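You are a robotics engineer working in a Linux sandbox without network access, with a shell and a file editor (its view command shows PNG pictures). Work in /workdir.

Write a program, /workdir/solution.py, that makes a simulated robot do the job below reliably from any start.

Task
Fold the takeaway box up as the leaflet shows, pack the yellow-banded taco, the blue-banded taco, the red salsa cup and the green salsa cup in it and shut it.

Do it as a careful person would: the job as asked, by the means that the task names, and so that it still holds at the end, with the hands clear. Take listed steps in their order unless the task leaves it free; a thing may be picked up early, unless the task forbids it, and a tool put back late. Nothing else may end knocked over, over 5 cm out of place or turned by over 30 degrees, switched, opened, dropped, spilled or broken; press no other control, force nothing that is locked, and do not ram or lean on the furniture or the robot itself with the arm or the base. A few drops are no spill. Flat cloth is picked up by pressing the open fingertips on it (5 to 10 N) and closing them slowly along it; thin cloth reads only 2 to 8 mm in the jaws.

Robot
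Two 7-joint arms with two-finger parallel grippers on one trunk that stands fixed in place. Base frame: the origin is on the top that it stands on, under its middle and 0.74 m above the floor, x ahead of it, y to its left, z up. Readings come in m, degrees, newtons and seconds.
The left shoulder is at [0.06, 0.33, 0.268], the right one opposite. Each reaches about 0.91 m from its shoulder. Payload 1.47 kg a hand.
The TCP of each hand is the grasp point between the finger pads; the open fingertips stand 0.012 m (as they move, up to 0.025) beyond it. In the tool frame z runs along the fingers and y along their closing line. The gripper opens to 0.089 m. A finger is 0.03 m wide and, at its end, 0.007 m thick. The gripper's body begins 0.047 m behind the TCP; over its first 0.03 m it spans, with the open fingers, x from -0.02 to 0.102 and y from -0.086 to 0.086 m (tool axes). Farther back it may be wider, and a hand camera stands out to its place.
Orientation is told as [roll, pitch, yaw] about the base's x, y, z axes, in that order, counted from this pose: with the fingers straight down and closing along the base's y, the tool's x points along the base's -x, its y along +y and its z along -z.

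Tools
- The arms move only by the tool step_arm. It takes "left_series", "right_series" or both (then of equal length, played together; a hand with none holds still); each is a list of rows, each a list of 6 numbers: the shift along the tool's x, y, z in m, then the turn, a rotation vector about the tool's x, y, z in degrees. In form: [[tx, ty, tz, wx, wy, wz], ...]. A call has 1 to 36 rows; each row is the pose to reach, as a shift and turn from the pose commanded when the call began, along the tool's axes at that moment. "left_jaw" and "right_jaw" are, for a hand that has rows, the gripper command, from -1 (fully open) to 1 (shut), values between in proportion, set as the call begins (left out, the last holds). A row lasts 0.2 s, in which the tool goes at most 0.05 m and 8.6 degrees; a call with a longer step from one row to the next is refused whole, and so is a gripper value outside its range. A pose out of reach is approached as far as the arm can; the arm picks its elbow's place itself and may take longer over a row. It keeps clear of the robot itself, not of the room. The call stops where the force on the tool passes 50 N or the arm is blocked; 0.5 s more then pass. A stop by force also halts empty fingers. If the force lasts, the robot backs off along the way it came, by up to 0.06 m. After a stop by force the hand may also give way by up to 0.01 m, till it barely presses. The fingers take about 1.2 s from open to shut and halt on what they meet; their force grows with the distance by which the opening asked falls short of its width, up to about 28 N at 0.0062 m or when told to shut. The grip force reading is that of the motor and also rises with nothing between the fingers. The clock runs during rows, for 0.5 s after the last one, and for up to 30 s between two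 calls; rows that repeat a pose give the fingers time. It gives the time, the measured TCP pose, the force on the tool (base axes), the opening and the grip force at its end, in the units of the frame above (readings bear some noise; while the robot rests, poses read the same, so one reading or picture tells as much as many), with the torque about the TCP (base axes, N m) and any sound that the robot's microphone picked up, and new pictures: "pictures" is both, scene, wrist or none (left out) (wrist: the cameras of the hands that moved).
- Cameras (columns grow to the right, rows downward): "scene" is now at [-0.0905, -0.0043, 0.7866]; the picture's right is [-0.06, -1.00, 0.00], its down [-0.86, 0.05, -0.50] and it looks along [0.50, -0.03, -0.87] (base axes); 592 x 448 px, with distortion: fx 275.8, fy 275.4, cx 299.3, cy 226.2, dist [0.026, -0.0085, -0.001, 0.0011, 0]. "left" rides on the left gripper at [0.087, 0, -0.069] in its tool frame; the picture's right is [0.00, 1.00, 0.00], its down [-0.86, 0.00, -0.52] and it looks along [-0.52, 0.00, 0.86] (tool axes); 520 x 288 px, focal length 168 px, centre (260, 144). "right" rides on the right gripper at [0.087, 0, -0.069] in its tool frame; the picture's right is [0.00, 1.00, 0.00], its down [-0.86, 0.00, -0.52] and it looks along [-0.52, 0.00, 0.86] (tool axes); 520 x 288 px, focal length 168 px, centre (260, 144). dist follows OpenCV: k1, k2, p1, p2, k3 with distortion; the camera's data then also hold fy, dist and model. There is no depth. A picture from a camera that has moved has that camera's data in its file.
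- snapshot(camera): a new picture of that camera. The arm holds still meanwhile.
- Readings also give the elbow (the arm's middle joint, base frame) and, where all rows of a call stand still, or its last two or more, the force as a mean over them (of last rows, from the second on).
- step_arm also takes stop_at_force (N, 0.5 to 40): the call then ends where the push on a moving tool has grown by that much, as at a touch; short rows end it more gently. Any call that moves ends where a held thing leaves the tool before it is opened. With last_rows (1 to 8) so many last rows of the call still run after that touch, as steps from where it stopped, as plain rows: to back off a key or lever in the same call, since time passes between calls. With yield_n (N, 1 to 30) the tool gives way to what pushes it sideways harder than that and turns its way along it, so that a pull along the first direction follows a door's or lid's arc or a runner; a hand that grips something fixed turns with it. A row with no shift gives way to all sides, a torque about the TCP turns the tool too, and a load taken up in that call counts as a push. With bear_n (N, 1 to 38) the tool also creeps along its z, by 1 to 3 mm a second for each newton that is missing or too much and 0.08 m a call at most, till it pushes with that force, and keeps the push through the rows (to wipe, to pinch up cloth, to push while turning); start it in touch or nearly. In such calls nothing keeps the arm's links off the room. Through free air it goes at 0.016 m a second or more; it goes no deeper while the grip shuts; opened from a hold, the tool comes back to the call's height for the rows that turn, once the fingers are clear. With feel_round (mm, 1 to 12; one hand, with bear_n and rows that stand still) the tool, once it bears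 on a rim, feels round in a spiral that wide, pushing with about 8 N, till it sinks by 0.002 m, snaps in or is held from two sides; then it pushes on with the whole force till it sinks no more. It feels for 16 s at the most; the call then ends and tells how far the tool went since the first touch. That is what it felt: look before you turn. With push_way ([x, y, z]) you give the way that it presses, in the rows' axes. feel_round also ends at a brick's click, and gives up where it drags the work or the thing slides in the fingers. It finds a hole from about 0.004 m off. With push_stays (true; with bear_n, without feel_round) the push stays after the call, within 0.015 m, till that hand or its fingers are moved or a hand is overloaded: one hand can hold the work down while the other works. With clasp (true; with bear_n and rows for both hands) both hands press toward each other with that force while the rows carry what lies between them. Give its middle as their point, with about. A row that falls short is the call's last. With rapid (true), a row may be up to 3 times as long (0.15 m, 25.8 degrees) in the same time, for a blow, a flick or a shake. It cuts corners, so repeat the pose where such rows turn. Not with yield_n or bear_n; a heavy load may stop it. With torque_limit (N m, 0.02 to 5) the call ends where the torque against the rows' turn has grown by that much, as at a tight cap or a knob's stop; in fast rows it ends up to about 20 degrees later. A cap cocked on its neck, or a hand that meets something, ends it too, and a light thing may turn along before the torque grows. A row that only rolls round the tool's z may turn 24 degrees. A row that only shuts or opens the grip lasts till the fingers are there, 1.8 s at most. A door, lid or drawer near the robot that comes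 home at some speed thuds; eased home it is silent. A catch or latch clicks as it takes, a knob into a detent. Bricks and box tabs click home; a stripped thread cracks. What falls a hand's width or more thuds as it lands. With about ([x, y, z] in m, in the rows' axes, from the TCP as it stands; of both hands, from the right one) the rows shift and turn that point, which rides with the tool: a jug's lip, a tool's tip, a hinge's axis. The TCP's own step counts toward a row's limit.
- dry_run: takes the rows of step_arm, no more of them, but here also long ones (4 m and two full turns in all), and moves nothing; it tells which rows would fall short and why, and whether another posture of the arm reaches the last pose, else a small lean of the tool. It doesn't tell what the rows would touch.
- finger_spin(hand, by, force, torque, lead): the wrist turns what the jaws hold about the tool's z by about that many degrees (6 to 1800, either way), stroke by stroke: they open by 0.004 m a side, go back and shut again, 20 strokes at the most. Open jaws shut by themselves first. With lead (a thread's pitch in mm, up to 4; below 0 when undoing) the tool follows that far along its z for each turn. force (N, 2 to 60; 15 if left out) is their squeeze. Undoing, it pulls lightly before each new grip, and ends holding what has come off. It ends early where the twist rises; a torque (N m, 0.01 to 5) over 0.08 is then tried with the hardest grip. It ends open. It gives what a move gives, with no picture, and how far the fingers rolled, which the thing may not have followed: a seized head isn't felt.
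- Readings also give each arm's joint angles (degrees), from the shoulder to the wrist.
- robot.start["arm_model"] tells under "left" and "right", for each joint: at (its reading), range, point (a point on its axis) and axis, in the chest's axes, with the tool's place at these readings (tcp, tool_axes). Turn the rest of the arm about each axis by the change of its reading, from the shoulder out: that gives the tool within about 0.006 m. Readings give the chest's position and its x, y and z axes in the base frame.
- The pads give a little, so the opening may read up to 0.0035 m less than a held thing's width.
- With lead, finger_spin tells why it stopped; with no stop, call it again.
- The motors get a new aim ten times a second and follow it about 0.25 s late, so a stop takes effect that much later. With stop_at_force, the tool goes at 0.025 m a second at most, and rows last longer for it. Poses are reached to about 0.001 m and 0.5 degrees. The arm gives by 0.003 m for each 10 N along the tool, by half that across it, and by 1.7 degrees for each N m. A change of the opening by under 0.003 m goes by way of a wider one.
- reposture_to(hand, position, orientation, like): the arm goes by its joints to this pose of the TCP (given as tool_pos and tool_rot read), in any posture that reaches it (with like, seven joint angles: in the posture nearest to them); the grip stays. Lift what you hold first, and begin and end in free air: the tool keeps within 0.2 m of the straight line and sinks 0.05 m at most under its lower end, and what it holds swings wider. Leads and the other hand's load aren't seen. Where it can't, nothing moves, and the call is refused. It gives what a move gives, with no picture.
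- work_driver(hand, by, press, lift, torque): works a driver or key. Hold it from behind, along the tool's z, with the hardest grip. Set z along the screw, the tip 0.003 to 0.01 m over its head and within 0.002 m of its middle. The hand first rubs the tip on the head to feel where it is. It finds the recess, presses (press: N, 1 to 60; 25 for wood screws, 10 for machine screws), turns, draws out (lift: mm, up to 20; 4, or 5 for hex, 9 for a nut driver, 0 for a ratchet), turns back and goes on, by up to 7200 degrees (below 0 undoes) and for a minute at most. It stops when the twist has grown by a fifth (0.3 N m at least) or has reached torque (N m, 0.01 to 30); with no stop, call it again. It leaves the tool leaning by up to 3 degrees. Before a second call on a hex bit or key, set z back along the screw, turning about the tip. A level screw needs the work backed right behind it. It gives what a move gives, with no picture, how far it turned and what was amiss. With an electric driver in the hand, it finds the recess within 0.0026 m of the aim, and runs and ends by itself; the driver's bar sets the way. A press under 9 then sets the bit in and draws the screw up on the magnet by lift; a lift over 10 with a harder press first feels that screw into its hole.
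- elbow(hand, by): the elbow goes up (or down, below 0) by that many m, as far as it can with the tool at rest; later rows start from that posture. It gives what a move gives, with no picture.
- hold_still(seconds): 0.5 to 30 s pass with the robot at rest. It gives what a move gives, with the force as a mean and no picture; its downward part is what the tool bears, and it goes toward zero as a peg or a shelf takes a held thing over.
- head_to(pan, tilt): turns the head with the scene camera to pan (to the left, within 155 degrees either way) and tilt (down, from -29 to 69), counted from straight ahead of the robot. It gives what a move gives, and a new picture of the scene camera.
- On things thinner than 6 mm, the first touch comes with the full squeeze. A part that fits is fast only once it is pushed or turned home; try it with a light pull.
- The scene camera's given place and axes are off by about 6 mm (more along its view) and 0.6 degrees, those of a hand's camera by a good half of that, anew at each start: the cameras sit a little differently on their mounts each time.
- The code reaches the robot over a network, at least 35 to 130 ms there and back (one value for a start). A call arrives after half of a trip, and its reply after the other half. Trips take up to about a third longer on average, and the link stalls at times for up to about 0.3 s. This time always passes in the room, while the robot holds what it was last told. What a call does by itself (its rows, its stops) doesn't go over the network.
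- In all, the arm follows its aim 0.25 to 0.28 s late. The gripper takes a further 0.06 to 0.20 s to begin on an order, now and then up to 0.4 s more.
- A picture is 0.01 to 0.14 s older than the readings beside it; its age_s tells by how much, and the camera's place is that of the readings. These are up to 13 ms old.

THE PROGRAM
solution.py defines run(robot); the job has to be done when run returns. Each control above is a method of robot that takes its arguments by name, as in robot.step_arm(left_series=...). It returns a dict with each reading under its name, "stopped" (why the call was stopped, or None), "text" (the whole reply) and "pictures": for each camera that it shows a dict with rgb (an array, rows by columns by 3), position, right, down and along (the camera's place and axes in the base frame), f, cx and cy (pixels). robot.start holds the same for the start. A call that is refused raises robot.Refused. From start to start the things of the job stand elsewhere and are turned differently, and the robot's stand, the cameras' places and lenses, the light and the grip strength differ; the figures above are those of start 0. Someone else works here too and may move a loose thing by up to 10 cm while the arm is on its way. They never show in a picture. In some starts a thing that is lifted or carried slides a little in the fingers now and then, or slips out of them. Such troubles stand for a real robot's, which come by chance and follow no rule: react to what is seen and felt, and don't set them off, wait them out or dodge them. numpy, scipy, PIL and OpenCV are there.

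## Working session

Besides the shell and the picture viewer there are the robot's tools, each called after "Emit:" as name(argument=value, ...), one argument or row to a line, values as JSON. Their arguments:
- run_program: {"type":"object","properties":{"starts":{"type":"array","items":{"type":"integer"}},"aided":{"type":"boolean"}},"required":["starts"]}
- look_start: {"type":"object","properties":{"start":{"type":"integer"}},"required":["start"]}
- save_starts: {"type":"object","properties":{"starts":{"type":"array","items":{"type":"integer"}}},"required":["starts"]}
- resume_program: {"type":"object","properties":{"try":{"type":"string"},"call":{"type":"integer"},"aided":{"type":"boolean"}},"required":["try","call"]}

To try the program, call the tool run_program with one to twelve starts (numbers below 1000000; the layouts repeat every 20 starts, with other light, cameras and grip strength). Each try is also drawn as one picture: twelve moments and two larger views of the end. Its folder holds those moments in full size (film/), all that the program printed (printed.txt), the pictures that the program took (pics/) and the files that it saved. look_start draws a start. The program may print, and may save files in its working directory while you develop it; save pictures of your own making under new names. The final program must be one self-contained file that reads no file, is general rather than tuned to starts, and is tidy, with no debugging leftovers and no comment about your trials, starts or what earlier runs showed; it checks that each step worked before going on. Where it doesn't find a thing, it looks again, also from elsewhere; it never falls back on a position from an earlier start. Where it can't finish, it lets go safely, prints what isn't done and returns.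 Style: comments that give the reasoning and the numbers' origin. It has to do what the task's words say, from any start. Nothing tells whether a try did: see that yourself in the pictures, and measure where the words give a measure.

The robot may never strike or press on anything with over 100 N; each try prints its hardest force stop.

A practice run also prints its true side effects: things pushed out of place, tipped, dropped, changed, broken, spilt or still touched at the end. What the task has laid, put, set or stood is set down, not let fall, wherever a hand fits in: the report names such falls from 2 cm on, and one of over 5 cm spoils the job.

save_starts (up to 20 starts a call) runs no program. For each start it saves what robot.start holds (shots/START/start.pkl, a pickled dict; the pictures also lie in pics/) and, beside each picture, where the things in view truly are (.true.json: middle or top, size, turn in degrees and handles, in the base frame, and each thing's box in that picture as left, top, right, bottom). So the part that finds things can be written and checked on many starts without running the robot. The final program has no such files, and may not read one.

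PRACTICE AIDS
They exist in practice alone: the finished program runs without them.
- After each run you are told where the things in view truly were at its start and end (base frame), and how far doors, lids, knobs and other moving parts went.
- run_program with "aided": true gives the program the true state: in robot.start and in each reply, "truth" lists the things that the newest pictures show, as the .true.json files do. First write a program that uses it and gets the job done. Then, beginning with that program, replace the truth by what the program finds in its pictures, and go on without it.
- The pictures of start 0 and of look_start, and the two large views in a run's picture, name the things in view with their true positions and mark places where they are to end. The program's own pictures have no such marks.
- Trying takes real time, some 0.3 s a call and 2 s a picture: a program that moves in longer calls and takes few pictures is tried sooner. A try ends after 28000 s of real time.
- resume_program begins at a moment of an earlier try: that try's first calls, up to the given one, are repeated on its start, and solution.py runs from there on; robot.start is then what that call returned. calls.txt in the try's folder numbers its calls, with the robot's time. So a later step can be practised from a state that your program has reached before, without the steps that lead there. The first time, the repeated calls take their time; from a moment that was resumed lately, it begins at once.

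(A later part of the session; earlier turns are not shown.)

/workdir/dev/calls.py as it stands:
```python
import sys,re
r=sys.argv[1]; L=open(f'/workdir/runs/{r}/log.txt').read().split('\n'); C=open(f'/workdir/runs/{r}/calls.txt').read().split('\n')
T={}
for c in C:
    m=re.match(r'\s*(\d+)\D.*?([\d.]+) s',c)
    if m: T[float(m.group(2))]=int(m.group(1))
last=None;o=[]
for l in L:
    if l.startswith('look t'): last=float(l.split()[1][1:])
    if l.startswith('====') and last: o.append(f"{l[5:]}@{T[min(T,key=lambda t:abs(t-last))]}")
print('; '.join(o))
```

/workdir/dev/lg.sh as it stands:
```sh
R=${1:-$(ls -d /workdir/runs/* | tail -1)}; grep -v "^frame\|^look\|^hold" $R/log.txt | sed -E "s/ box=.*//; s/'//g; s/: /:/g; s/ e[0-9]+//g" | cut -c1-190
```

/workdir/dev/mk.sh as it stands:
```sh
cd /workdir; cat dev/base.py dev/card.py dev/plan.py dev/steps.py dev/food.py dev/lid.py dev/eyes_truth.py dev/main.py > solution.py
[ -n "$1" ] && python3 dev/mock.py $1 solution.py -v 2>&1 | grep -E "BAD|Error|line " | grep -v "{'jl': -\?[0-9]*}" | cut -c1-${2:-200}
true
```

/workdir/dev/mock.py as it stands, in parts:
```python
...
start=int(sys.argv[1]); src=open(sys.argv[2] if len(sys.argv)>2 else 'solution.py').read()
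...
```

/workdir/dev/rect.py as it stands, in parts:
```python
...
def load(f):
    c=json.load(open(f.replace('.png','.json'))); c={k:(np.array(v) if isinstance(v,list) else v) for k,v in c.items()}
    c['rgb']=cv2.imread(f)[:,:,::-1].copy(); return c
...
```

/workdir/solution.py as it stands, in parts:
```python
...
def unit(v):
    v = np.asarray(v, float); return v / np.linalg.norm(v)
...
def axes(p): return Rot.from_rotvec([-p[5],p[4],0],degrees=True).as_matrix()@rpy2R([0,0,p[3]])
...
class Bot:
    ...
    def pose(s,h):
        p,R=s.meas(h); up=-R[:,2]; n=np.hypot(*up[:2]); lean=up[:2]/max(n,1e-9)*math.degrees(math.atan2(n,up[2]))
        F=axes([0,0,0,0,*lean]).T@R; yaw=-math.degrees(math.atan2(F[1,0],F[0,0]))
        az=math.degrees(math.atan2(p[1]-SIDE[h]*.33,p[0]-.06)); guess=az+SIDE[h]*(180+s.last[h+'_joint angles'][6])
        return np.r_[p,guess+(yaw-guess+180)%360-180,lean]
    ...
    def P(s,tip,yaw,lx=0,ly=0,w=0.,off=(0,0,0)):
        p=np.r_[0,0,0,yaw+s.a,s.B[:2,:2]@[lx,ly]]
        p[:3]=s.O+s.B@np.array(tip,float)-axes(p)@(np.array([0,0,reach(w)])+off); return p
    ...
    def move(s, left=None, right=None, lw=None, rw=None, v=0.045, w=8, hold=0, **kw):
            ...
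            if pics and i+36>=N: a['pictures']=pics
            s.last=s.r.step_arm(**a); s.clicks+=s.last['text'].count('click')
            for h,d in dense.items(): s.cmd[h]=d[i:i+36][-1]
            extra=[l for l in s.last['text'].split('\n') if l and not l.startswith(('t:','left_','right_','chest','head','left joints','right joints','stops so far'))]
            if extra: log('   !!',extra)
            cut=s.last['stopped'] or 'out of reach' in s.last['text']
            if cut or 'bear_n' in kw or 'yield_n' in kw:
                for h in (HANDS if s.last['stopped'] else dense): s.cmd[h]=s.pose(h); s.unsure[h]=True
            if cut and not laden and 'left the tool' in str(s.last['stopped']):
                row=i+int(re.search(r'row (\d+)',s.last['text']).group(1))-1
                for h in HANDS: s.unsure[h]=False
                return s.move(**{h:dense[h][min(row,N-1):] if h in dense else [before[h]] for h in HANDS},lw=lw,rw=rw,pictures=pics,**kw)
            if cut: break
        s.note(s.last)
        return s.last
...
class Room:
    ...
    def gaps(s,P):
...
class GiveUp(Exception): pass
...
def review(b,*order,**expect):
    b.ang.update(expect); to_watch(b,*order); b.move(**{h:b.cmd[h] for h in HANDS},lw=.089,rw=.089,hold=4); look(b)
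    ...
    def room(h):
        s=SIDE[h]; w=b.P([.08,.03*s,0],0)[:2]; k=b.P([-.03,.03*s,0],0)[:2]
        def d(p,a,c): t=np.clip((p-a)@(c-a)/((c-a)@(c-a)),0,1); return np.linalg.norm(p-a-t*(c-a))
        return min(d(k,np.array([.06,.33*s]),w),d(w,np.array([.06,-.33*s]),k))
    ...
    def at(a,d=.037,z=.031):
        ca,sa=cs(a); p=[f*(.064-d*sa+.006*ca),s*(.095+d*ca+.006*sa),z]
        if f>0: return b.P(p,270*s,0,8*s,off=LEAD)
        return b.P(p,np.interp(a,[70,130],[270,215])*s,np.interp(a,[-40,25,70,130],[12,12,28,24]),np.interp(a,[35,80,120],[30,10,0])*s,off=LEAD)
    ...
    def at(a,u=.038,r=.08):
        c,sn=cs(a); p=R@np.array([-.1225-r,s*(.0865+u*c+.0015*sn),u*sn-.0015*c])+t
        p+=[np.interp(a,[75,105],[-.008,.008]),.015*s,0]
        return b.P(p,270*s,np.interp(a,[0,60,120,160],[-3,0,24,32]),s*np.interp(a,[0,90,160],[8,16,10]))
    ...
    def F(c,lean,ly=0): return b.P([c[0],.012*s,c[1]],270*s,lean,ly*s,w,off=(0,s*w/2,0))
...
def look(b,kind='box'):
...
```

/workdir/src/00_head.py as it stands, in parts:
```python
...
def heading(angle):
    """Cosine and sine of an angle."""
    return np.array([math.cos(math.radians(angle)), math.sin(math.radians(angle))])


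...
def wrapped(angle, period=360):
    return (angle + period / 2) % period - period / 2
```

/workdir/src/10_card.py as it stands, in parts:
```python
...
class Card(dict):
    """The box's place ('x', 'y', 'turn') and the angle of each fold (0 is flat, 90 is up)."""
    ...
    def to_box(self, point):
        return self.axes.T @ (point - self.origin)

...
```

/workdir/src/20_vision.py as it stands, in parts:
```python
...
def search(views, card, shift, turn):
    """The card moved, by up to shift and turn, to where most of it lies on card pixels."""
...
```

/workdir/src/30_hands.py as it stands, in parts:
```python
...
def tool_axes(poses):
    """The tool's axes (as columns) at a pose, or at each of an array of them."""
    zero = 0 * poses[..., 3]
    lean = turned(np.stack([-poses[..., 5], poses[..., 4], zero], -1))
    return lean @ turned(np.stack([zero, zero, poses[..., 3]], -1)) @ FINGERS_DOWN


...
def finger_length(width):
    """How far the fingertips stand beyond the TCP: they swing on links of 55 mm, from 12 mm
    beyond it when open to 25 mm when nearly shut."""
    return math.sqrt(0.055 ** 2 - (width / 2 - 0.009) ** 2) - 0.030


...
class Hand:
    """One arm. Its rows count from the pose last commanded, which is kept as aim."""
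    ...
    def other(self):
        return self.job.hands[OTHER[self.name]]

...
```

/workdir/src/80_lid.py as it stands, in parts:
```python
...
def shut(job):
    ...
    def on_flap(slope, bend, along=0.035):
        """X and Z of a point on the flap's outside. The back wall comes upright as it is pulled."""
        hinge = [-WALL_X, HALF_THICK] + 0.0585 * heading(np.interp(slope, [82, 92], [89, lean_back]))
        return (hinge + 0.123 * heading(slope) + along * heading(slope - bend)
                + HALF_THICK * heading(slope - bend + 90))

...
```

```bash
cd /workdir; mkdir -p dev/old2; mv dev/{base,card,plan,steps,steps_old,food,lid,eyes_truth,main,mock,e1}.py dev/mk.sh dev/calls.py dev/lg.sh dev/old2/; cp solution.py dev/old2/solution_aided.py
cat > dev/hook.py <<'EOF'


# ======================================================================= development hooks
import pickle, sys, time, glob, copy, builtins
STOP_AFTER = None
_log = open('log.txt', 'w'); _looks = open('looks.pkl', 'wb'); _states = open('state.pkl', 'wb')
def log(*a):
    builtins.print(*[str(np.round(x, 4).tolist()).replace(' ', '') if isinstance(x, np.ndarray) else (round(x, 4) if isinstance(x, float) else x) for x in a], file=_log, flush=True)
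def print(*a):
    builtins.print(*a); log('PRINT', *a)
TN = {'front wall': 'front', 'back wall': 'back', 'lid': 'lid', 'tuck flap': 'tuck'}
for _t, _h in (('right', 'left'), ('left', 'right')):
    TN.update({f'{_t} {k}': f'{_h} {v}' for k, v in {'front ear': 'front ear', 'back ear': 'back ear', 'outer wall': 'outer', 'wall top': 'rim', 'inner wall': 'inner', 'lid wing': 'wing'}.items()})
def short(k): return ''.join(w[0] for w in k.split()).upper() if ' ' in k else k
def true_card(T):
    c = {}
    if 'takeaway box' in T:
        t = T['takeaway box']; c['x'], c['y'] = t['centre'][:2]; c['turn'] = t['yaw'] - 90
    pv = [np.array(T[n]['pivot']) for n in ('right outer wall', 'left outer wall') if n in T]
    if len(pv) == 2:
        d = pv[0] - pv[1]; c['turn'] = math.degrees(math.atan2(-d[0], d[1]))
        if 'x' not in c: c['x'], c['y'] = (pv[0] + pv[1])[:2] / 2
    for n, t in T.items():
        if n in TN: c[TN[n]] = t['now']
    return c
class Spy:
    def __init__(s, robot):
        s.r = robot; s.start = robot.start; s.Refused = robot.Refused; s.T = {}; s.n = 0
    def __getattr__(s, name):
        f = getattr(s.r, name)
        def call(**kw):
            r = f(**kw); s.n += 1
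            if name not in ('snapshot', 'dry_run'): s.T = {}
            for t in r.get('truth') or []: s.T[t['name'].replace('takeaway box ', '')] = t
            extra = [l for l in r.get('text', '').split('\n') if l and not l.startswith(('t:', 'left_', 'right_', 'chest', 'head', 'left joints', 'right joints', 'stops so far'))]
            if name in ('step_arm', 'reposture_to', 'hold_still') and extra or name == 'dry_run' and 'fall short' in r['text']: log('   !!', name, str(extra)[:230])
            return r
        return call
def where():
    f = sys._getframe(2); pre = ''
    while f.f_code.co_name in ('go', '_go', 'travel', 'feel_to', 'jaws', 'steer', '<lambda>', 'look', '_look', 'sight', 'confirm'):
        pre = pre or {'travel': 'T', 'feel_to': 'F', 'jaws': 'J'}.get(f.f_code.co_name, ''); f = f.f_back
    return f'{f.f_code.co_name}:{f.f_lineno - f.f_code.co_firstlineno}{pre}'
def state(h):
    p = h.pose; tip = h.job.card.to_box(p[:3] + tool_axes(p)[:, 2] * finger_length(h.width))
    return f"{h.name[0].upper()}{np.round(tip * 1000).astype(int).tolist()} e{np.round(h.job.card.axes.T @ (p - h.aim)[:3] * 1000).astype(int).tolist()} F{np.round(h.force).astype(int).tolist()} w{h.width * 1000:.1f} g{h.grip:.0f}".replace(', ', ',')
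def patch():
    global review, see_to, box_moved, route, survey
    go0, look0, review0, see0, moved0, route0, sight0, survey0 = Hand.go, Job.look, review, see_to, box_moved, route, Job.sight, survey
    def _go(s, *a, **kw):
        w = where()
        try: return go0(s, *a, **kw)
        finally:
            log(f'  {w} t{s.job.reply["t"]:.0f}', state(s), state(s.other) if np.linalg.norm(s.other.force) > 3 else '')
            if any(k in w for k in globals().get('WATCH', ())):
                s.job.look(s.name, s.other.name); c = true_card(s.job.robot.T); log('      truth', {short(k): round(v) for k, v in c.items() if k in FOLDS and abs(v) > 1}, trace(s.job))
    def _look(s, *c):
        v = look0(s, *c)
        pickle.dump(dict(kind=where(), t=s.reply['t'], card=dict(s.card), edge=s.edge, food=dict(s.food), packed=dict(s.packed), tabs=dict(s.tabs), worked=list(s.worked), truth=list(s.robot.T.values()), cams={k: (c.error.copy(), c.cast.copy()) for k, c in s.cameras.items()},
                         pics={n: {k: x for k, x in w.picture.items() if k != 'rgb'} for n, w in zip(c or s.cameras, v)}), _looks); _looks.flush()
        return v
    def compare(job, tag):
        c = true_card(job.robot.T); k = job.card
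        e = [round((k[q] - c[q]) * f, 1) for q, f in (('x', 1000), ('y', 1000), ('turn', 1)) if q in c]
        log(tag, f't{job.reply["t"]} at[{k["x"]:.3f},{k["y"]:.3f},{k["turn"]:.0f}] err{e} fit{getattr(job, "agreed", 0):.2f}'.replace(', ', ','), *[f'{short(q)}={k[q]:.0f}' + (f'/{c[q]:.0f}' if q in c and abs(c[q] - k[q]) > 3.5 else '') for q in FOLDS if abs(k[q]) > 5 or abs(c.get(q, 0)) > 5])
    def food(job):
        o = []
        for n in TACOS + CUPS:
            t = job.robot.T.get(n); p = job.food.get(n)
            if n in job.packed and t: o.append(f'{n[:3]}IN{np.round(job.card.to_box(np.array(t["centre"])) * 1000).astype(int).tolist()}y{wrapped(t["yaw"] - job.card["turn"], 180):.0f}t{t["tilt"]}')
            elif t and p is not None: o.append(f'{n[:3]}{np.round((p[:2] - t["centre"][:2]) * 1000).astype(int).tolist()}' + (f'y{wrapped(p[2] - t["yaw"], 180):.0f}' if n in TACOS else '') + (f't{t["tilt"]}' if t['tilt'] else ''))
            elif n not in job.packed: o.append(f'{n[:3]}{"?" if p is None else "+"}')
        return ' '.join(o).replace(', ', ',')
    refit0 = Job.refit
    def _refit(s, views):
        c, a = refit0(s, views); s.agreed = a; return c, a
    def _review(h):
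        review0(h); compare(h.job, 'REVIEW')
        if len(h.job.locked) == 2: log('FOOD', food(h.job))
    def _survey(job):
        survey0(job); compare(job, 'SURVEY'); log('FOOD', food(job), 'edge', job.edge)
    def _moved(h):
        r = moved0(h)
        if r: compare(h.job, 'MOVED')
        return r
    def _sight(s, h, n):
        p = sight0(s, h, n); t = s.robot.T.get(n)
        log('SIGHT', n[:3], None if p is None else (np.round(p, 3) if not t else np.round(np.r_[(p[:2] - t['centre'][:2]) * 1000, wrapped(p[2] - t['yaw'], 180) * (n in TACOS)])))
        return p
    def _route(room, a, b, **kw):
        p = route0(room, a, b, **kw); P = [a] + p
        g = min(room.gaps(np.linspace(u, v, 6)).min() for u, v in zip(P, P[1:]))
        if g < min(.008, room.gaps(np.array([a, b])).min() - .003): log('TIGHT', round(g, 3), room.gaps(np.array([a, b])))
        return p
    def _see(job, what, done, step):
        if getattr(job, 'skip_to', what) != what: return
        job.__dict__.pop('skip_to', None)
        pickle.dump(dict(what=what, t=job.reply['t'], pos=job.left.pose[:3], card=dict(job.card), keep={k: copy.deepcopy(getattr(job, k)) for k in ('tabs', 'edge', 'food', 'packed')}, cams={k: (c.error, c.cast) for k, c in job.cameras.items()}, aims={k: h.aim for k, h in job.hands.items()}), _states); _states.flush()
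        log('====', what, f't{job.reply["t"]} cpu{time.process_time():.0f} real{time.time() - T0:.0f}')
        see0(job, what, done, step)
        if what == STOP_AFTER: raise SystemExit
    Hand.go, Job.look, review, see_to, box_moved, route, Job.sight, Job.refit, survey = _go, _look, _review, _see, _moved, _route, _sight, _refit, _survey
    init0 = Job.__init__
    def _init(s, robot):
        init0(s, robot)
        if robot.start['t'] > 1:
            best = None
            for f in sorted(glob.glob('/workdir/runs/*/state.pkl')):
                with open(f, 'rb') as fh, contextlib.suppress(EOFError):
                    while True:
                        l = pickle.load(fh); d = abs(l['t'] - robot.start['t']) + 100 * np.linalg.norm(l['pos'] - s.left.pose[:3])
                        if best is None or d < best[0] - 1e-6: best = (d, l, f)
            d, l, f = best; log('RESTORE', f, d, l['what']); s.skip_to = l['what']; s.card = s.seen_card = Card(l['card']); s.__dict__.update(l['keep'])
            for k, (e, c) in l['cams'].items(): s.cameras[k].error, s.cameras[k].cast = e, c
            for k, h in s.hands.items(): h.aim = l['aims'][k]
            review(s.left)
    Job.__init__ = _init
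def trace(job):
    T = job.robot.T; o = []; F = lambda p: np.round(job.card.to_box(np.array(p)) * 1000).astype(int).tolist()
    if 'takeaway box' in T: o.append(f"box{F(T['takeaway box']['centre'])}")
    if 'tuck flap' in T and T['tuck flap']['now'] > 10:
        t = T['tuck flap']; p = np.array(t['pivot']); d = unit(np.array(t['handles'][0]) - p); o.append(f"crease{F(p)[::2]} edge{F(p + d * .0515)[::2]}")
    return ' '.join(o)
patch(); run0 = run; T0 = time.time()
def run(robot):
    with contextlib.suppress(SystemExit): run0(Spy(robot))
    log('END', f'cpu{time.process_time():.0f} real{time.time() - T0:.0f}')
EOF
cat > dev/build.py <<'EOF'
"""python3 dev/build.py [final | NAME=VALUE ...]"""
import glob,sys
src='\n\n\n'.join(open(f).read().strip('\n') for f in sorted(glob.glob('/workdir/src/*.py')))+'\n'
for i,l in enumerate(src.split('\n')):
    if len(l)>100: print('long line',i+1,l[:60])
open('/workdir/dev/final.py','w').write(src)
if sys.argv[1:]!=['final']: src+=open('/workdir/dev/hook.py').read()+'\n'.join(sys.argv[1:])+'\n'
compile(src,'solution.py','exec'); open('/workdir/solution.py','w').write(src); print(len(src.split('\n')),'lines')
EOF
cat > dev/lg.py <<'EOF'
"""python3 dev/lg.py RUN [from-step [to-step]]: summary, or the whole log of some steps"""
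import sys,glob,re
for r in sorted(glob.glob(f'/workdir/runs/{sys.argv[1]}*')):
    print('#####',r.split('/')[-1]); on=False
    T={float(m.group(2)):int(m.group(1)) for m in (re.match(r'\s*(\d+)\D.*?([\d.]+) s',c) for c in open(r+'/calls.txt')) if m}
    for l in open(r+'/log.txt'):
        l=l.rstrip()
        if l.startswith('===='):
            t=float(re.search(r' t([\d.]+)',l).group(1)); l=re.sub(r' cpu.*','',l)+(f' @{T[min(T,key=lambda u:abs(u-t))]}' if T else '')
            if len(sys.argv)>2: on=sys.argv[2] in l or on and len(sys.argv)>3 and sys.argv[3] not in l
        if (on if len(sys.argv)>2 else not l.startswith('  ') or '!!' in l and 'left the tool' not in l): print(l[:200])
EOF
python3 dev/build.py "STOP_AFTER='find the blank'"
```

```text
long line 1687         hinge = [-WALL_X, HALF_THICK] + 0.0585 * heading(np.
1948 lines
```

```bash
cd /workdir; python3 - <<'EOF'
def sub(f,a,b,n=1):
    s=open(f).read(); assert s.count(a)>=1,(f,a); open(f,'w').write(s.replace(a,b,n))
sub('/workdir/src/80_lid.py','''        hinge = [-WALL_X, HALF_THICK] + 0.0585 * heading(np.interp(slope, [82, 92], [89, lean_back]))
        return (hinge + 0.123 * heading(slope) + along * heading(slope - bend)
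                + HALF_THICK * heading(slope - bend + 90))''','''        wall = heading(np.interp(slope, [82, 92], [89, lean_back]))
        return ([-WALL_X, HALF_THICK] + 0.0585 * wall + 0.123 * heading(slope)
                + along * heading(slope - bend) + HALF_THICK * heading(slope - bend + 90))''')
EOF
cat > dev/sub.py <<'EOF'
def sub(f,a,b):
    f=__import__('glob').glob(f'/workdir/src/{f}*')[0] if '/' not in f else f
    s=open(f).read(); assert s.count(a)==1,(f,s.count(a),a); open(f,'w').write(s.replace(a,b))
EOF
python3 dev/build.py "STOP_AFTER='find the blank'"
```

```text
1948 lines
```

Emit:
run_program(
  starts=[6],
  aided=true,
)

```text
start 6: the program ran to its end; ended at 44 s after 19 calls; force stops 0; side effects: none; picture: runs/071_start6/film.png
truly, at the start (base frame, m): takeaway box middle [0.182, -0.067, 0.002], turned 120.0 degrees; yellow-banded taco middle [0.23, -0.381, 0.014], turned -167.0 degrees; takeaway box inside top [0.178, -0.069, 0.003], turned 120.0 degrees; blue-banded taco middle [0.112, -0.494, 0.014], turned -22.0 degrees; red salsa cup middle [0.284, 0.193, 0.015], turned 54.0 degrees; green salsa cup middle [0.2, 0.218, 0.015], turned 139.0 degrees; takeaway box left front ear middle [0.323, -0.128, 0.002], turned to -0.0 degrees (shut 90.0, open 0.0); takeaway box front wall middle [0.262, -0.02, 0.002], turned to 0.0 degrees (shut 90.0, open 0.0); takeaway box left outer wall middle [0.246, -0.177, 0.002], turned to 0.0 degrees (shut 90.0, open 0.0); takeaway box left wall top middle [0.262, -0.205, 0.002], turned to 0.0 degrees (shut 90.0, open 0.0); takeaway box left inner wall middle [0.278, -0.233, 0.002], turned to 0.0 degrees (shut 90.0, open 0.0); takeaway box right front ear middle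 [0.199, 0.086, 0.002], turned to -0.0 degrees (shut 90.0, open 0.0)
truly, at the end (base frame, m): takeaway box middle [0.182, -0.067, 0.002], turned 120.0 degrees; yellow-banded taco middle [0.23, -0.381, 0.014], turned -167.0 degrees; takeaway box inside top [0.178, -0.069, 0.003], turned 120.0 degrees; blue-banded taco middle [0.112, -0.494, 0.014], turned -22.0 degrees; red salsa cup middle [0.284, 0.193, 0.015], turned 54.0 degrees; green salsa cup middle [0.2, 0.218, 0.015], turned 139.0 degrees; takeaway box left inner wall middle [0.278, -0.233, 0.002], turned to 0.0 degrees (shut 90.0, open 0.0); takeaway box left wall top middle [0.262, -0.205, 0.002], turned to 0.0 degrees (shut 90.0, open 0.0); takeaway box left front ear middle [0.323, -0.128, 0.002], turned to -0.0 degrees (shut 90.0, open 0.0); takeaway box left outer wall middle [0.246, -0.177, 0.002], turned to 0.0 degrees (shut 90.0, open 0.0); takeaway box front wall middle [0.262, -0.02, 0.002], turned to 0.0 degrees (shut 90.0, open 0.0); takeaway box right front ear middle [0.199, 0.086, 0.002], turned to -0.0 degrees (shut 90.0, open 0.0); takeaway box left back ear middle [0.164, -0.22, 0.002], turned to 0.0 degrees (shut 90.0, open 0.0); takeaway box right outer wall middle [0.118, 0.043, 0.002], turned to 0.0 degrees (shut 90.0, open 0.0); takeaway box right wall top middle [0.102, 0.071, 0.002], turned to 0.0 degrees (shut 90.0, open 0.0); takeaway box right inner wall middle [0.086, 0.099, 0.002], turned to 0.0 degrees (shut 90.0, open 0.0)
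truly, parts that move: takeaway box left front ear turns from 90 (shut) to 0 (open) degrees: -0 at the start, -0 to -0 on the way, -0 at the end; takeaway box front wall turns from 90 (shut) to 0 (open) degrees: 0 at the start, 0 to 0 on the way, 0 at the end; takeaway box left outer wall turns from 90 (shut) to 0 (open) degrees: 0 at the start, 0 to 0 on the way, 0 at the end; takeaway box left wall top turns from 90 (shut) to 0 (open) degrees: 0 at the start, 0 to 0 on the way, 0 at the end; takeaway box left inner wall turns from 90 (shut) to 0 (open) degrees: 0 at the start, 0 to 0 on the way, 0 at the end; takeaway box right front ear turns from 90 (shut) to 0 (open) degrees: -0 at the start, -0 to -0 on the way, -0 at the end; takeaway box right inner wall turns from 90 (shut) to 0 (open) degrees: 0 at the start, 0 to 0 on the way, 0 at the end; takeaway box right wall top turns from 90 (shut) to 0 (open) degrees: 0 at the start, 0 to 0 on the way, 0 at the end
```

```bash
cd /workdir; cat runs/071_start6/log.txt; cat runs/071_start6/calls.txt | tr '\n' ';'; ls runs/071_start6/pics | head -8
```

```text
==== find the blank t0.0 cpu1 real0
  stand_by:3T t7 L[150,280,247] e[0,1,-1] F[0,0,0] w89.0 g0 
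  stand_by:3T t14 R[151,-279,247] e[1,1,-1] F[0,0,0] w88.7 g0 
  stand_by:3T t23 L[201,99,158] e[2,1,-1] F[0,0,0] w89.0 g0 
  stand_by:3T t28 R[53,-157,159] e[0,0,1] F[0,0,0] w88.7 g0 
  stand_by:3T t32 L[240,132,197] e[0,-1,-2] F[0,0,0] w89.0 g0 
  stand_by:3T t37 R[43,-209,199] e[0,0,0] F[0,0,0] w88.7 g0 
  stand_by:3T t40 L[218,48,180] e[1,0,0] F[0,0,0] w89.0 g0 
  stand_by:3T t44 R[67,-211,179] e[0,1,-1] F[0,0,0] w88.7 g0 
SURVEY t43.9 at[0.182,-0.068,30] err[np.float64(0.0),np.float64(-1.3),np.float64(-0.1)] fit0.00
FOOD yel[0,0]y2 blu[5,2]y25 red[0,-3] gre[0,-1] edge 0.356
END cpu8 real36
1 7.1 s step_arm;2 14.1 s step_arm;3 15.4 s head_to;4 15.4 s snapshot;5 15.6 s snapshot;6 15.7 s snapshot;7 22.8 s step_arm;8 27.6 s step_arm;9 27.6 s snapshot;10 27.7 s snapshot;11 32.3 s step_arm;12 36.9 s step_arm;13 37.0 s snapshot;14 37.1 s snapshot;15 40.5 s step_arm;16 43.9 s step_arm;17 43.9 s snapshot;18 44.0 s snapshot;19 44.1 s snapshot;000_left.json
000_left.png
000_right.json
000_right.png
000_scene.json
000_scene.png
005_scene.json
005_scene.png
```

```bash
cd /workdir; sed -i 's/e = \[round((k\[q\] - c\[q\]) \* f, 1) for/e = [round(float(k[q] - c[q]) * f, 1) for/' dev/hook.py; python3 dev/build.py
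```

```text
1948 lines
```

Emit:
run_program(
  starts=[6,17],
  aided=true,
)

```text
start 6: the program ran to its end; ended at 192 s after 91 calls; force stops 0; side effects: none; picture: runs/072_start6/film.png
truly, at the start (base frame, m): takeaway box middle [0.182, -0.067, 0.002], turned 120.0 degrees; yellow-banded taco middle [0.23, -0.381, 0.014], turned -167.0 degrees; takeaway box inside top [0.178, -0.069, 0.003], turned 120.0 degrees; blue-banded taco middle [0.112, -0.494, 0.014], turned -22.0 degrees; red salsa cup middle [0.284, 0.193, 0.015], turned 54.0 degrees; green salsa cup middle [0.2, 0.218, 0.015], turned 139.0 degrees; takeaway box left front ear middle [0.323, -0.128, 0.002], turned to -0.0 degrees (shut 90.0, open 0.0); takeaway box front wall middle [0.262, -0.02, 0.002], turned to 0.0 degrees (shut 90.0, open 0.0); takeaway box left outer wall middle [0.246, -0.177, 0.002], turned to 0.0 degrees (shut 90.0, open 0.0); takeaway box left wall top middle [0.262, -0.205, 0.002], turned to 0.0 degrees (shut 90.0, open 0.0); takeaway box left inner wall middle [0.278, -0.233, 0.002], turned to 0.0 degrees (shut 90.0, open 0.0); takeaway box right front ear middle [0.199, 0.086, 0.002], turned to -0.0 degrees (shut 90.0, open 0.0)
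truly, at the end (base frame, m): takeaway box middle [0.379, -0.067, 0.025], turned 91.0 degrees; yellow-banded taco middle [0.23, -0.381, 0.014], turned -167.0 degrees; takeaway box inside top [0.375, -0.067, 0.025], turned 91.0 degrees; blue-banded taco middle [0.112, -0.494, 0.014], turned -22.0 degrees; red salsa cup middle [0.284, 0.193, 0.015], turned 54.0 degrees; green salsa cup middle [0.2, 0.218, 0.015], turned 139.0 degrees; takeaway box right front ear middle [0.444, 0.053, 0.08], turned to -35.9 degrees (shut 90.0, open 0.0); takeaway box left front ear middle [0.448, -0.183, 0.08], turned to -35.9 degrees (shut 90.0, open 0.0); takeaway box right inner wall middle [0.375, 0.125, 0.026], turned to -0.0 degrees (shut 90.0, open 0.0); takeaway box left inner wall middle [0.383, -0.258, 0.026], turned to -0.0 degrees (shut 90.0, open 0.0); takeaway box right wall top middle [0.376, 0.093, 0.026], turned to -0.0 degrees (shut 90.0, open 0.0); takeaway box left wall top middle [0.382, -0.226, 0.026], turned to -0.0 degrees (shut 90.0, open 0.0); takeaway box right outer wall middle [0.377, 0.061, 0.026], turned to 0.7 degrees (shut 90.0, open 0.0); takeaway box left outer wall middle [0.382, -0.194, 0.025], turned to 0.2 degrees (shut 90.0, open 0.0); takeaway box front wall middle [0.43, -0.066, 0.076], turned to 86.3 degrees (shut 90.0, open 0.0); takeaway box left back ear middle [0.294, -0.192, 0.002], turned to 0.4 degrees (shut 90.0, open 0.0)
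truly, parts that move: takeaway box left front ear turns from 90 (shut) to 0 (open) degrees: -0 at the start, -64.8 to -0 on the way, -35.9 at the end; takeaway box front wall turns from 90 (shut) to 0 (open) degrees: 0 at the start, 0 to 156.6 on the way, 86.3 at the end; takeaway box left outer wall turns from 90 (shut) to 0 (open) degrees: 0 at the start, 0 to 0.4 on the way, 0.2 at the end; takeaway box left wall top turns from 90 (shut) to 0 (open) degrees: 0 at the start, 0 to 0 on the way, -0 at the end; takeaway box left inner wall turns from 90 (shut) to 0 (open) degrees: 0 at the start, 0 to 0 on the way, -0 at the end; takeaway box right front ear turns from 90 (shut) to 0 (open) degrees: -0 at the start, -64.8 to -0 on the way, -35.9 at the end; takeaway box right inner wall turns from 90 (shut) to 0 (open) degrees: 0 at the start, 0 to 0 on the way, -0 at the end; takeaway box right wall top turns from 90 (shut) to 0 (open) degrees: 0 at the start, 0 to 0 on the way, -0 at the end
Stopped, as the box cannot be made out. Not done: crease the back wall; crease the right rim; crease the left rim; raise the back wall; fold the left ears in; fold the right ears in; lock the right side; lock the left side; pack the yellow-banded taco; pack the blue-banded taco; make room for the cups; pack the red salsa cup; pack the green salsa cup; fold the left wing in; fold the right wing in; crease the flap; shut the lid.

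start 17: the program ran to its end; ended at 1090 s after 535 calls; force stops 0; side effects: none; picture: runs/072_start17/film.png
truly, at the start (base frame, m): takeaway box middle [0.251, 0.046, 0.002], turned 106.0 degrees; yellow-banded taco middle [0.274, -0.207, 0.014], turned -153.0 degrees; takeaway box inside top [0.247, 0.044, 0.003], turned 106.0 degrees; blue-banded taco middle [0.325, -0.338, 0.014], turned -36.0 degrees; red salsa cup middle [0.304, 0.354, 0.015], turned 84.0 degrees; green salsa cup middle [0.215, 0.402, 0.015], turned 51.0 degrees; takeaway box left front ear middle [0.374, -0.047, 0.002], turned to -0.0 degrees (shut 90.0, open 0.0); takeaway box left inner wall middle [0.305, -0.138, 0.002], turned to 0.0 degrees (shut 90.0, open 0.0); takeaway box right front ear middle [0.305, 0.19, 0.002], turned to -0.0 degrees (shut 90.0, open 0.0); takeaway box left wall top middle [0.296, -0.108, 0.002], turned to 0.0 degrees (shut 90.0, open 0.0); takeaway box left outer wall middle [0.287, -0.077, 0.002], turned to 0.0 degrees (shut 90.0, open 0.0); takeaway box front wall middle [0.34, 0.072, 0.002], turned to 0.0 degrees (shut 90.0, open 0.0); takeaway box left back ear middle [0.198, -0.099, 0.002], turned to 0.0 degrees (shut 90.0, open 0.0); takeaway box right wall top middle [0.206, 0.199, 0.002], turned to 0.0 degrees (shut 90.0, open 0.0); takeaway box right inner wall middle [0.198, 0.23, 0.002], turned to 0.0 degrees (shut 90.0, open 0.0); takeaway box right outer wall middle [0.215, 0.168, 0.002], turned to 0.0 degrees (shut 90.0, open 0.0)
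truly, at the end (base frame, m): takeaway box right wall top middle [0.339, 0.174, 0.06], turned to 88.8 degrees (shut 90.0, open 0.0); takeaway box left wall top middle [0.337, -0.017, 0.06], turned to 83.3 degrees (shut 90.0, open 0.0); takeaway box right lid wing middle [0.34, 0.164, 0.036], turned to 93.2 degrees (shut 90.0, open 0.0); takeaway box right outer wall middle [0.339, 0.177, 0.031], turned to 89.5 degrees (shut 90.0, open 0.0); takeaway box right inner wall middle [0.339, 0.17, 0.031], turned to 90.5 degrees (shut 90.0, open 0.0); takeaway box left outer wall middle [0.337, -0.02, 0.031], turned to 89.6 degrees (shut 90.0, open 0.0); takeaway box left inner wall middle [0.337, -0.013, 0.032], turned to 95.9 degrees (shut 90.0, open 0.0); takeaway box lid middle [0.338, 0.078, 0.057], turned to 90.8 degrees (shut 90.0, open 0.0); takeaway box front wall middle [0.402, 0.078, 0.03], turned to 89.0 degrees (shut 90.0, open 0.0); takeaway box back wall middle [0.274, 0.079, 0.031], turned to 91.3 degrees (shut 90.0, open 0.0)
truly, parts that move: takeaway box left front ear turns from 90 (shut) to 0 (open) degrees: -0 at the start, -55.7 to 151.8 on the way, 89.6 at the end; takeaway box left inner wall turns from 90 (shut) to 0 (open) degrees: 0 at the start, 0 to 109.2 on the way, 95.9 at the end; takeaway box right front ear turns from 90 (shut) to 0 (open) degrees: -0 at the start, -55.7 to 151.6 on the way, 89.6 at the end; takeaway box left wall top turns from 90 (shut) to 0 (open) degrees: 0 at the start, 0 to 98.2 on the way, 83.3 at the end; takeaway box left outer wall turns from 90 (shut) to 0 (open) degrees: 0 at the start, 0 to 90.4 on the way, 89.6 at the end; takeaway box front wall turns from 90 (shut) to 0 (open) degrees: 0 at the start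, 0 to 153.9 on the way, 89 at the end; takeaway box left back ear turns from 90 (shut) to 0 (open) degrees: 0 at the start, -23.6 to 143.8 on the way, 89.5 at the end; takeaway box right wall top turns from 90 (shut) to 0 (open) degrees: 0 at the start, 0 to 97.9 on the way, 88.8 at the end
The box is folded, packed and shut.
```

```bash
cd /workdir; python3 dev/lg.py 072; python3 dev/lg.py 072_start6 "crease the back"
```

```text
##### 072_start17
==== find the blank t0.0 @1
SURVEY t42.9 at[0.252,0.047,16] err[1.1,0.5,0.1] fit0.00
FOOD yel[0,2]y1 blu[0,-2]y1 red[0,0] gre[1,0] edge 0.407
==== raise the front wall t42.9 @17
REVIEW t119.5 at[0.252,0.047,16] err[1.3,1.3,-0.0] fit0.98 front=92 LFE=-30 RFE=-29
==== crease the back wall t119.5 @50
REVIEW t145.8 at[0.380,0.080,0] err[1.3,1.2,0.1] fit0.97 front=92 LFE=-30 RFE=-29
REVIEW t191.8 at[0.382,0.080,0] err[0.7,0.7,-0.1] fit0.96 front=91 back=21 LFE=-31 RFE=-30
==== crease the right rim t191.8 @89
REVIEW t235.6 at[0.382,0.080,0] err[0.9,0.9,0.1] fit0.95 front=91 back=21 LFE=-31 RR=53 RFE=-29
==== crease the left rim t235.6 @108
REVIEW t281.4 at[0.382,0.080,0] err[1.0,1.3,0.0] fit0.94 front=91 back=22 LR=52 LFE=-31 RR=53 RFE=-29
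==== raise the back wall t281.4 @130
REVIEW t339.2 at[0.386,0.080,1] err[1.5,1.1,-0.1] fit0.96 front=91 back=86 LR=52 LFE=-31 LBE=-10 RR=54 RFE=-29 RBE=-11
==== fold the left ears in t339.2 @150
REVIEW t362.4 at[0.381,0.079,0] err[0.8,0.4,-0.1] fit0.96 front=91 back=83 LR=52 LFE=-31 LBE=-10 RR=54 RFE=-30 RBE=-11
REVIEW t425.4 at[0.380,0.079,0] err[1.5,0.4,0.4] fit0.98 front=77 back=83 LR=51 LFE=90 LBE=88/84 RR=54 RFE=-30 RBE=-11
==== fold the right ears in t425.4 @191
REVIEW t488.0 at[0.381,0.079,0] err[0.7,0.5,0.4] fit0.98 front=78 back=83 LR=51 LFE=90 LBE=88/84 RR=53 RFE=91 RBE=90/84
==== lock the right side t488.0 @217
   !! step_arm ['heard: click, click']
REVIEW t580.1 at[0.381,0.079,0] err[1.2,0.6,-0.1] fit0.98 front=92 back=86 LR=51 LFE=90 LBE=87/83 RO=93 RR=91/83 RI=96 RFE=85/90 RBE=82/90
==== lock the left side t580.1 @264
   !! step_arm ['heard: click, click']
REVIEW t649.8 at[0.383,0.080,0] err[1.6,0.4,-0.2] fit0.97 front=90 back=86 LO=91 LR=90 LI=90 LFE=85/90 LBE=81/90 RO=90 RR=89/83 RI=91/96 RFE=90 RBE=90
==== pack the yellow-banded taco t649.8 @300
REVIEW t675.2 at[0.344,0.079,-0] err[0.8,0.6,-0.1] fit0.97 front=90 back=85 LO=90 LR=89 LI=91 LFE=90 LBE=90 RO=90 RR=89/83 RI=91/96 RFE=90 RBE=90
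FOOD yel[2,2]y-1 blu[0,-2]y1 red[1,0] gre[2,0]
SIGHT yel [1.0,0.0,0.0]
SIGHT yel [1.0,0.0,0.0]
   !! step_arm ["stopped in row 2 (right hand): the force on the tool changed by as much as was asked; the commanded pose now lies on the row's line, as far along as the tool got"]
SIGHT yel [-0.0,-0.0,-1.0]
REVIEW t723.1 at[0.344,0.078,-0] err[0.8,0.5,-0.1] fit0.97 front=89 back=85 LO=90 LR=89 LI=91 LFE=90 LBE=90 RO=90 RR=89/83 RI=91/96 RFE=90 RBE=90
FOOD yelIN[-6,-39,17]y0t0 blu[0,-2]y1 red[0,0] gre[1,0]
==== pack the blue-banded taco t723.1 @344
SIGHT blu [0.0,2.0,0.0]
SIGHT blu [2.0,0.0,0.0]
SIGHT blu [1.0,1.0,0.0]
REVIEW t768.7 at[0.344,0.079,-0] err[0.8,0.5,-0.1] fit0.97 front=89 back=85 LO=90 LR=89 LI=91 LFE=90 LBE=90 RO=90 RR=89/83 RI=91/96 RFE=90 RBE=90
FOOD yelIN[-7,-45,17]y0t0 bluIN[-7,12,17]y0t0 red[0,0] gre[1,0]
==== make room for the cups t768.7 @374
SIGHT blu [1.0,0.0,0.0]
REVIEW t789.1 at[0.344,0.079,-0] err[0.8,0.6,-0.1] fit0.98 front=89 back=85 LO=90 LR=89 LI=91 LFE=90 LBE=90 RO=90 RR=89/83 RI=91/96 RFE=90 RBE=90
FOOD yelIN[-6,-59,17]y-1t0 bluIN[-6,-20,17]y-1t0 red[0,0] gre[1,0]
==== pack the red salsa cup t789.1 @387
SIGHT red [1.0,-0.0,-0.0]
SIGHT red [0.0,-0.0,-0.0]
SIGHT red [1.0,-0.0,-0.0]
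REVIEW t831.1 at[0.344,0.079,-0] err[0.9,0.7,-0.1] fit0.98 front=89 back=85 LO=90 LR=89 LI=91 LFE=90 LBE=90 RO=90 RR=89/83 RI=91/96 RFE=90 RBE=90
FOOD yelIN[-6,-59,17]y-1t0 bluIN[-6,-20,17]y-1t0 redIN[-30,41,18]y83t0 gre[1,0]
==== pack the green salsa cup t831.1 @414
SIGHT gre [1.0,-0.0,-0.0]
SIGHT gre [1.0,-0.0,-0.0]
SIGHT gre [0.0,-1.0,-0.0]
REVIEW t874.2 at[0.344,0.079,-0] err[0.8,0.6,-0.1] fit0.98 front=89 back=85 LO=90 LR=89 LI=91 LFE=90 LBE=90 RO=90 RR=89/83 RI=91/96 RFE=90 RBE=90
FOOD yelIN[-6,-59,17]y-1t0 bluIN[-6,-20,17]y-1t0 redIN[-30,41,18]y83t0 greIN[20,43,18]y51t0
==== fold the left wing in t874.2 @444
REVIEW t922.5 at[0.338,0.079,-0] err[1.0,0.5,-0.2] fit0.97 front=89 back=85 LO=90 LR=89 LI=91 LFE=90 LBE=90 LW=94 RO=90 RR=89/83 RI=91/96 RFE=90 RBE=90
FOOD yelIN[-6,-59,17]y-1t0 bluIN[-5,-20,17]y-1t0 redIN[-29,41,18]y83t0 greIN[21,43,18]y51t0
==== fold the right wing in t922.5 @462
REVIEW t971.4 at[0.339,0.078,-0] err[0.7,-0.1,-0.3] fit0.97 front=89 back=84 LO=90 LR=89 LI=91 LFE=90 LBE=90 LW=94 RO=90 RR=89/83 RI=91/96 RFE=90 RBE=90 RW=97
FOOD yelIN[-4,-59,17]y-1t0 bluIN[-5,-20,17]y-1t0 redIN[-29,41,18]y83t0 greIN[22,43,18]y51t0
==== crease the flap t971.4 @479
REVIEW t1010.9 at[0.330,0.078,-0] err[0.8,0.5,-0.1] fit0.98 front=88 back=85 tuck=48 LO=90 LR=89 LI=91 LFE=90 LBE=90 LW=94 RO=90 RR=89/83 RI=91/96 RFE=90 RBE=90 RW=97
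FOOD yelIN[-3,-59,17]y-1t0 bluIN[-3,-20,17]y-1t0 redIN[-27,41,18]y83t0 greIN[24,43,18]y51t0
==== shut the lid t1010.9 @497
REVIEW t1089.6 at[0.339,0.079,-1] err[0.8,0.9,-0.2] fit0.98 front=89 back=93 lid=86/91 tuck=86 LO=90 LR=89 LI=91 LFE=90 LBE=90 LW=94 RO=90 RR=89/83 RI=91/96 RFE=90 RBE=90 RW=97
FOOD yelIN[-3,-61,17]y-1t0 bluIN[-3,-20,17]y-1t0 redIN[-26,42,18]y83t0 greIN[25,43,18]y51t0
PRINT The box is folded, packed and shut.
END cpu114 real1137
##### 072_start6
==== find the blank t0.0 @1
SURVEY t44.1 at[0.182,-0.068,30] err[-0.1,-1.3,-0.1] fit0.00
FOOD yel[0,-1]y2 blu[4,1]y24 red[0,-2] gre[-1,-2] edge 0.356
==== raise the front wall t44.1 @17
REVIEW t116.2 at[0.182,-0.068,30] err[0.0,-1.5,-0.2] fit0.95 front=94 LFE=-36 RFE=-36
==== crease the back wall t116.2 @47
REVIEW t141.0 at[0.372,-0.068,0] err[-0.1,-1.4,0.0] fit0.96 front=95 LFE=-37 RFE=-36
PRINT Stopped, as the box cannot be made out. Not done: crease the back wall; crease the right rim; crease the left rim; raise the back wall; fold the left ears in; fold the right ears in; lock the ri
END cpu28 real191
##### 072_start6
==== crease the back wall t116.2 @47
  carry:9T t120 R[57,-30,91] e[-2,0,0] F[0,0,0] w39.4 g0
  pinch:2F t124 R[61,-30,30] e[-1,0,0] F[0,0,0] w39.4 g0
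  pinch:3J t127 R[61,-30,30] e[-1,0,0] F[0,0,0] w2.7 g25
  carry:16 t131 R[63,-30,30] e[0,0,0] F[1,0,1] w2.7 g25
  carry:17J t133 R[63,-29,31] e[0,1,0] F[0,0,0] w40.4 g0
  carry:18 t134 R[58,-31,102] e[0,-1,1] F[1,0,0] w40.4 g0
  stand_by:3T t137 R[57,-147,170] e[0,-1,1] F[0,0,0] w40.4 g0
  stand_by:6J t139 R[60,-151,181] e[0,-1,0] F[0,0,0] w89.1 g0
  stand_by:3T t141 L[60,146,179] e[0,-4,-1] F[0,0,0] w88.8 g0
REVIEW t141.0 at[0.372,-0.068,0] err[-0.1,-1.4,0.0] fit0.96 front=95 LFE=-37 RFE=-36
  crease_back:17T t145 R[64,-46,91] e[-1,-1,0] F[0,0,0] w39.4 g0
  pinch:2F t150 R[63,-47,27] e[-2,-2,1] F[-1,1,0] w39.4 g0
  pinch:3J t152 R[63,-47,26] e[-2,-2,1] F[0,0,0] w3.0 g24
  crease_back:20T t154 L[-101,49,43] e[-1,-1,-1] F[0,-1,-1] w0.0 g22
  hold_down:8F t156 L[-101,48,13] e[-1,-2,1] F[0,0,0] w0.0 g23
  hold_down:9 t158 L[-100,50,7] e[1,-2,5] F[-2,1,11] w0.0 g22
  hold_down:20 t159 L[-100,50,7] e[2,-3,7] F[-2,1,15] w0.0 g22
  crease_back:22 t164 R[-10,-47,134] e[1,-2,0] F[1,-1,-2] w3.0 g25 L[-100,50,7] e[2,-3,7] F[-2,1,15] w0.0 g22
  crease_back:23 t166 R[53,-45,70] e[0,0,1] F[1,-3,0] w3.3 g25 L[-100,50,7] e[2,-2,7] F[-1,1,15] w0.0 g23
  lift_off:3 t167 L[-99,50,11] e[0,-1,0] F[0,0,1] w0.0 g23
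  lift_off:4 t169 L[-60,199,159] e[0,-1,-1] F[1,0,1] w0.0 g22
  crease_back:25 t170 R[66,-46,24] e[2,-1,-1] F[0,-1,1] w2.7 g26
  crease_back:26J t172 R[66,-46,25] e[2,-1,-1] F[0,0,0] w40.2 g0
  crease_back:27 t173 R[66,-46,99] e[2,-1,-1] F[-1,0,0] w40.2 g0
  stand_by:3T t176 R[56,-148,170] e[0,-1,1] F[0,0,0] w40.2 g0
  stand_by:6J t178 R[59,-151,180] e[-1,-1,0] F[0,0,0] w88.6 g0
  stand_by:3T t180 L[58,145,167] e[1,-1,-2] F[0,0,0] w0.0 g22
  stand_by:6J t183 L[60,149,178] e[0,-1,-2] F[0,0,0] w88.6 g0
  stand_by:3T t190 R[58,-221,251] e[-2,-1,1] F[-1,0,0] w88.6 g0
  stand_by:3T t192 L[62,220,249] e[2,1,-1] F[0,1,0] w88.6 g0
PRINT Stopped, as the box cannot be made out. Not done: crease the back wall; crease the right rim; crease the left rim; raise the back wall; fold the left ears in; fold the right ears in; lock the ri
END cpu28 real191
```

View /workdir/runs/072_start6/film.png

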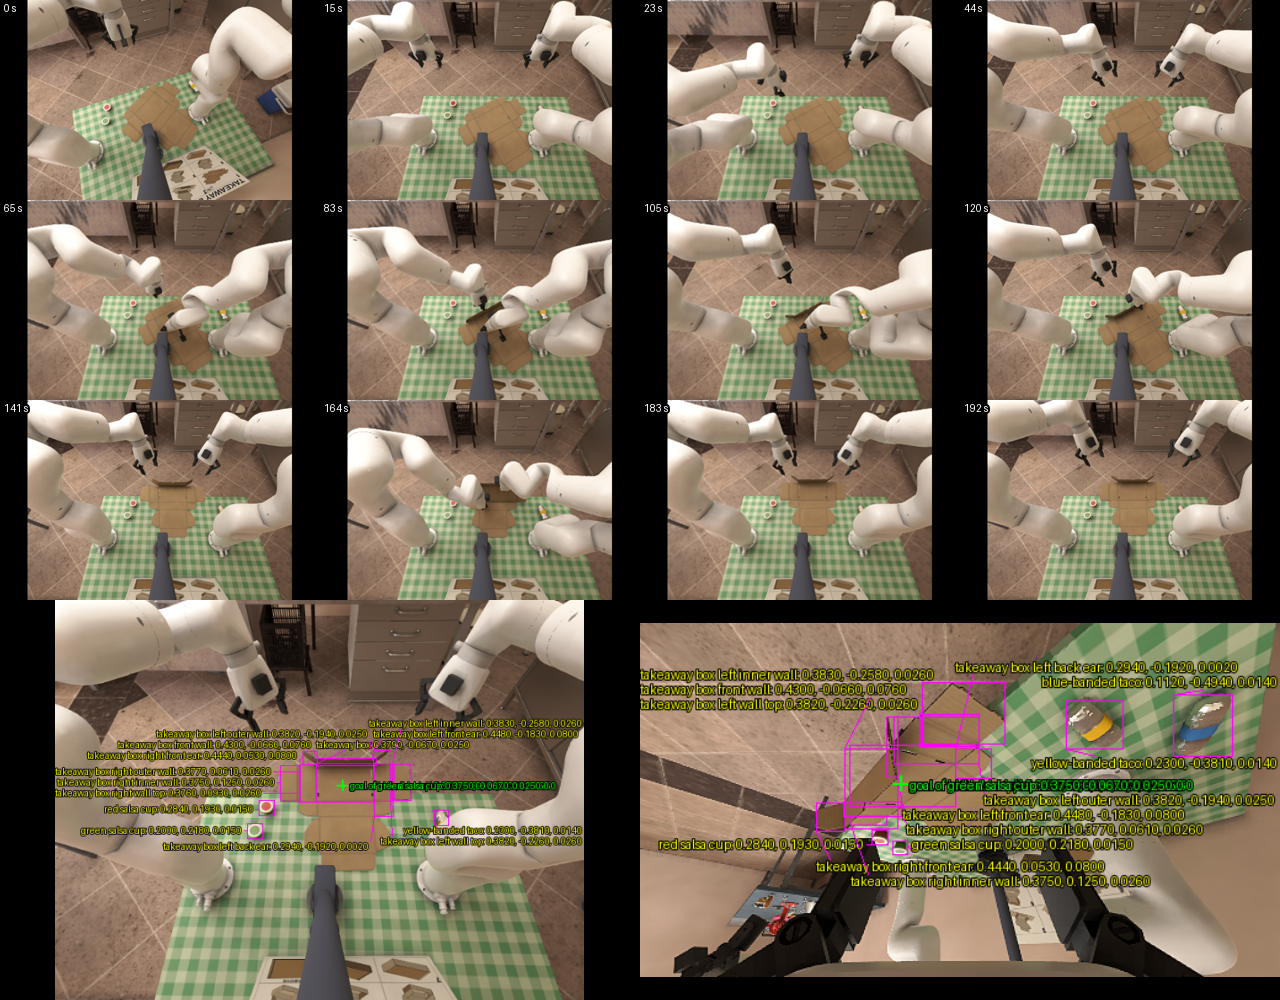

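```bash
cd /workdir; ls -l --time-style=full-iso runs/072_start6 runs/072_start17 | cut -c30-; grep "====" runs/072_start17/log.txt; grep -c snapshot runs/072_start17/calls.txt; ls -l --time-style=full-iso runs/067_start*/calls.txt runs/067_start*/solution.py | cut -c30-; nproc; uptime; df -h /workdir | tail -1
```

```text
168 1970-01-01 00:00:00.000000000 +0000 calls.txt
096 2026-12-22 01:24:20.032662294 +0000 film
775 1970-01-01 00:00:00.000000000 +0000 film.png
739 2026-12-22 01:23:36.704661227 +0000 log.txt
661 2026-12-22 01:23:35.636661201 +0000 looks.pkl
288 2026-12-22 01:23:35.599286325 +0000 pics
 36 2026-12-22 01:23:36.704661227 +0000 printed.txt
556 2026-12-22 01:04:37.351446357 +0000 solution.py
198 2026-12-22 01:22:22.532659401 +0000 state.pkl



772 1970-01-01 00:00:00.000000000 +0000 calls.txt
096 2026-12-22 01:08:08.732638380 +0000 film
416 1970-01-01 00:00:00.000000000 +0000 film.png
203 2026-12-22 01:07:51.408637953 +0000 log.txt
292 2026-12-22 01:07:44.312637779 +0000 looks.pkl
096 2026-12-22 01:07:44.275245724 +0000 pics
432 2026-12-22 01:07:51.408637953 +0000 printed.txt
556 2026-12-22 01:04:38.371168425 +0000 solution.py
639 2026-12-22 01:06:21.164635732 +0000 state.pkl
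==== find the blank t0.0 cpu1 real0
==== raise the front wall t42.9 cpu8 real35
==== crease the back wall t119.5 cpu13 real104
==== crease the right rim t191.8 cpu18 real182
==== crease the left rim t235.6 cpu21 real229
==== raise the back wall t281.4 cpu24 real274
==== fold the left ears in t339.2 cpu30 real342
==== fold the right ears in t425.4 cpu39 real430
==== lock the right side t488.0 cpu45 real493
==== lock the left side t580.1 cpu56 real599
==== pack the yellow-banded taco t649.8 cpu64 real682
==== pack the blue-banded taco t723.1 cpu74 real760
==== make room for the cups t768.7 cpu80 real816
==== pack the red salsa cup t789.1 cpu82 real837
==== pack the green salsa cup t831.1 cpu90 real880
==== fold the left wing in t874.2 cpu95 real920
==== fold the right wing in t922.5 cpu100 real975
==== crease the flap t971.4 cpu104 real1024
==== shut the lid t1010.9 cpu109 real1063
128
7 1970-01-01 00:00:00.000000000 +0000 runs/067_start0/calls.txt
0 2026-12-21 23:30:31.899444191 +0000 runs/067_start0/solution.py
8 1970-01-01 00:00:00.000000000 +0000 runs/067_start17/calls.txt
0 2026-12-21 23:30:31.036816636 +0000 runs/067_start17/solution.py
4 1970-01-01 00:00:00.000000000 +0000 runs/067_start6/calls.txt
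0 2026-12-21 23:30:32.524494196 +0000 runs/067_start6/solution.py
8 1970-01-01 00:00:00.000000000 +0000 runs/067_start8/calls.txt
0 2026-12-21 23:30:32.124494186 +0000 runs/067_start8/solution.py
2
 01:27:17 up  3:14,  0 users,  load average: 0.10, 0.13, 0.15
/dev/vda        252G  2.3G   79G   3% /
```

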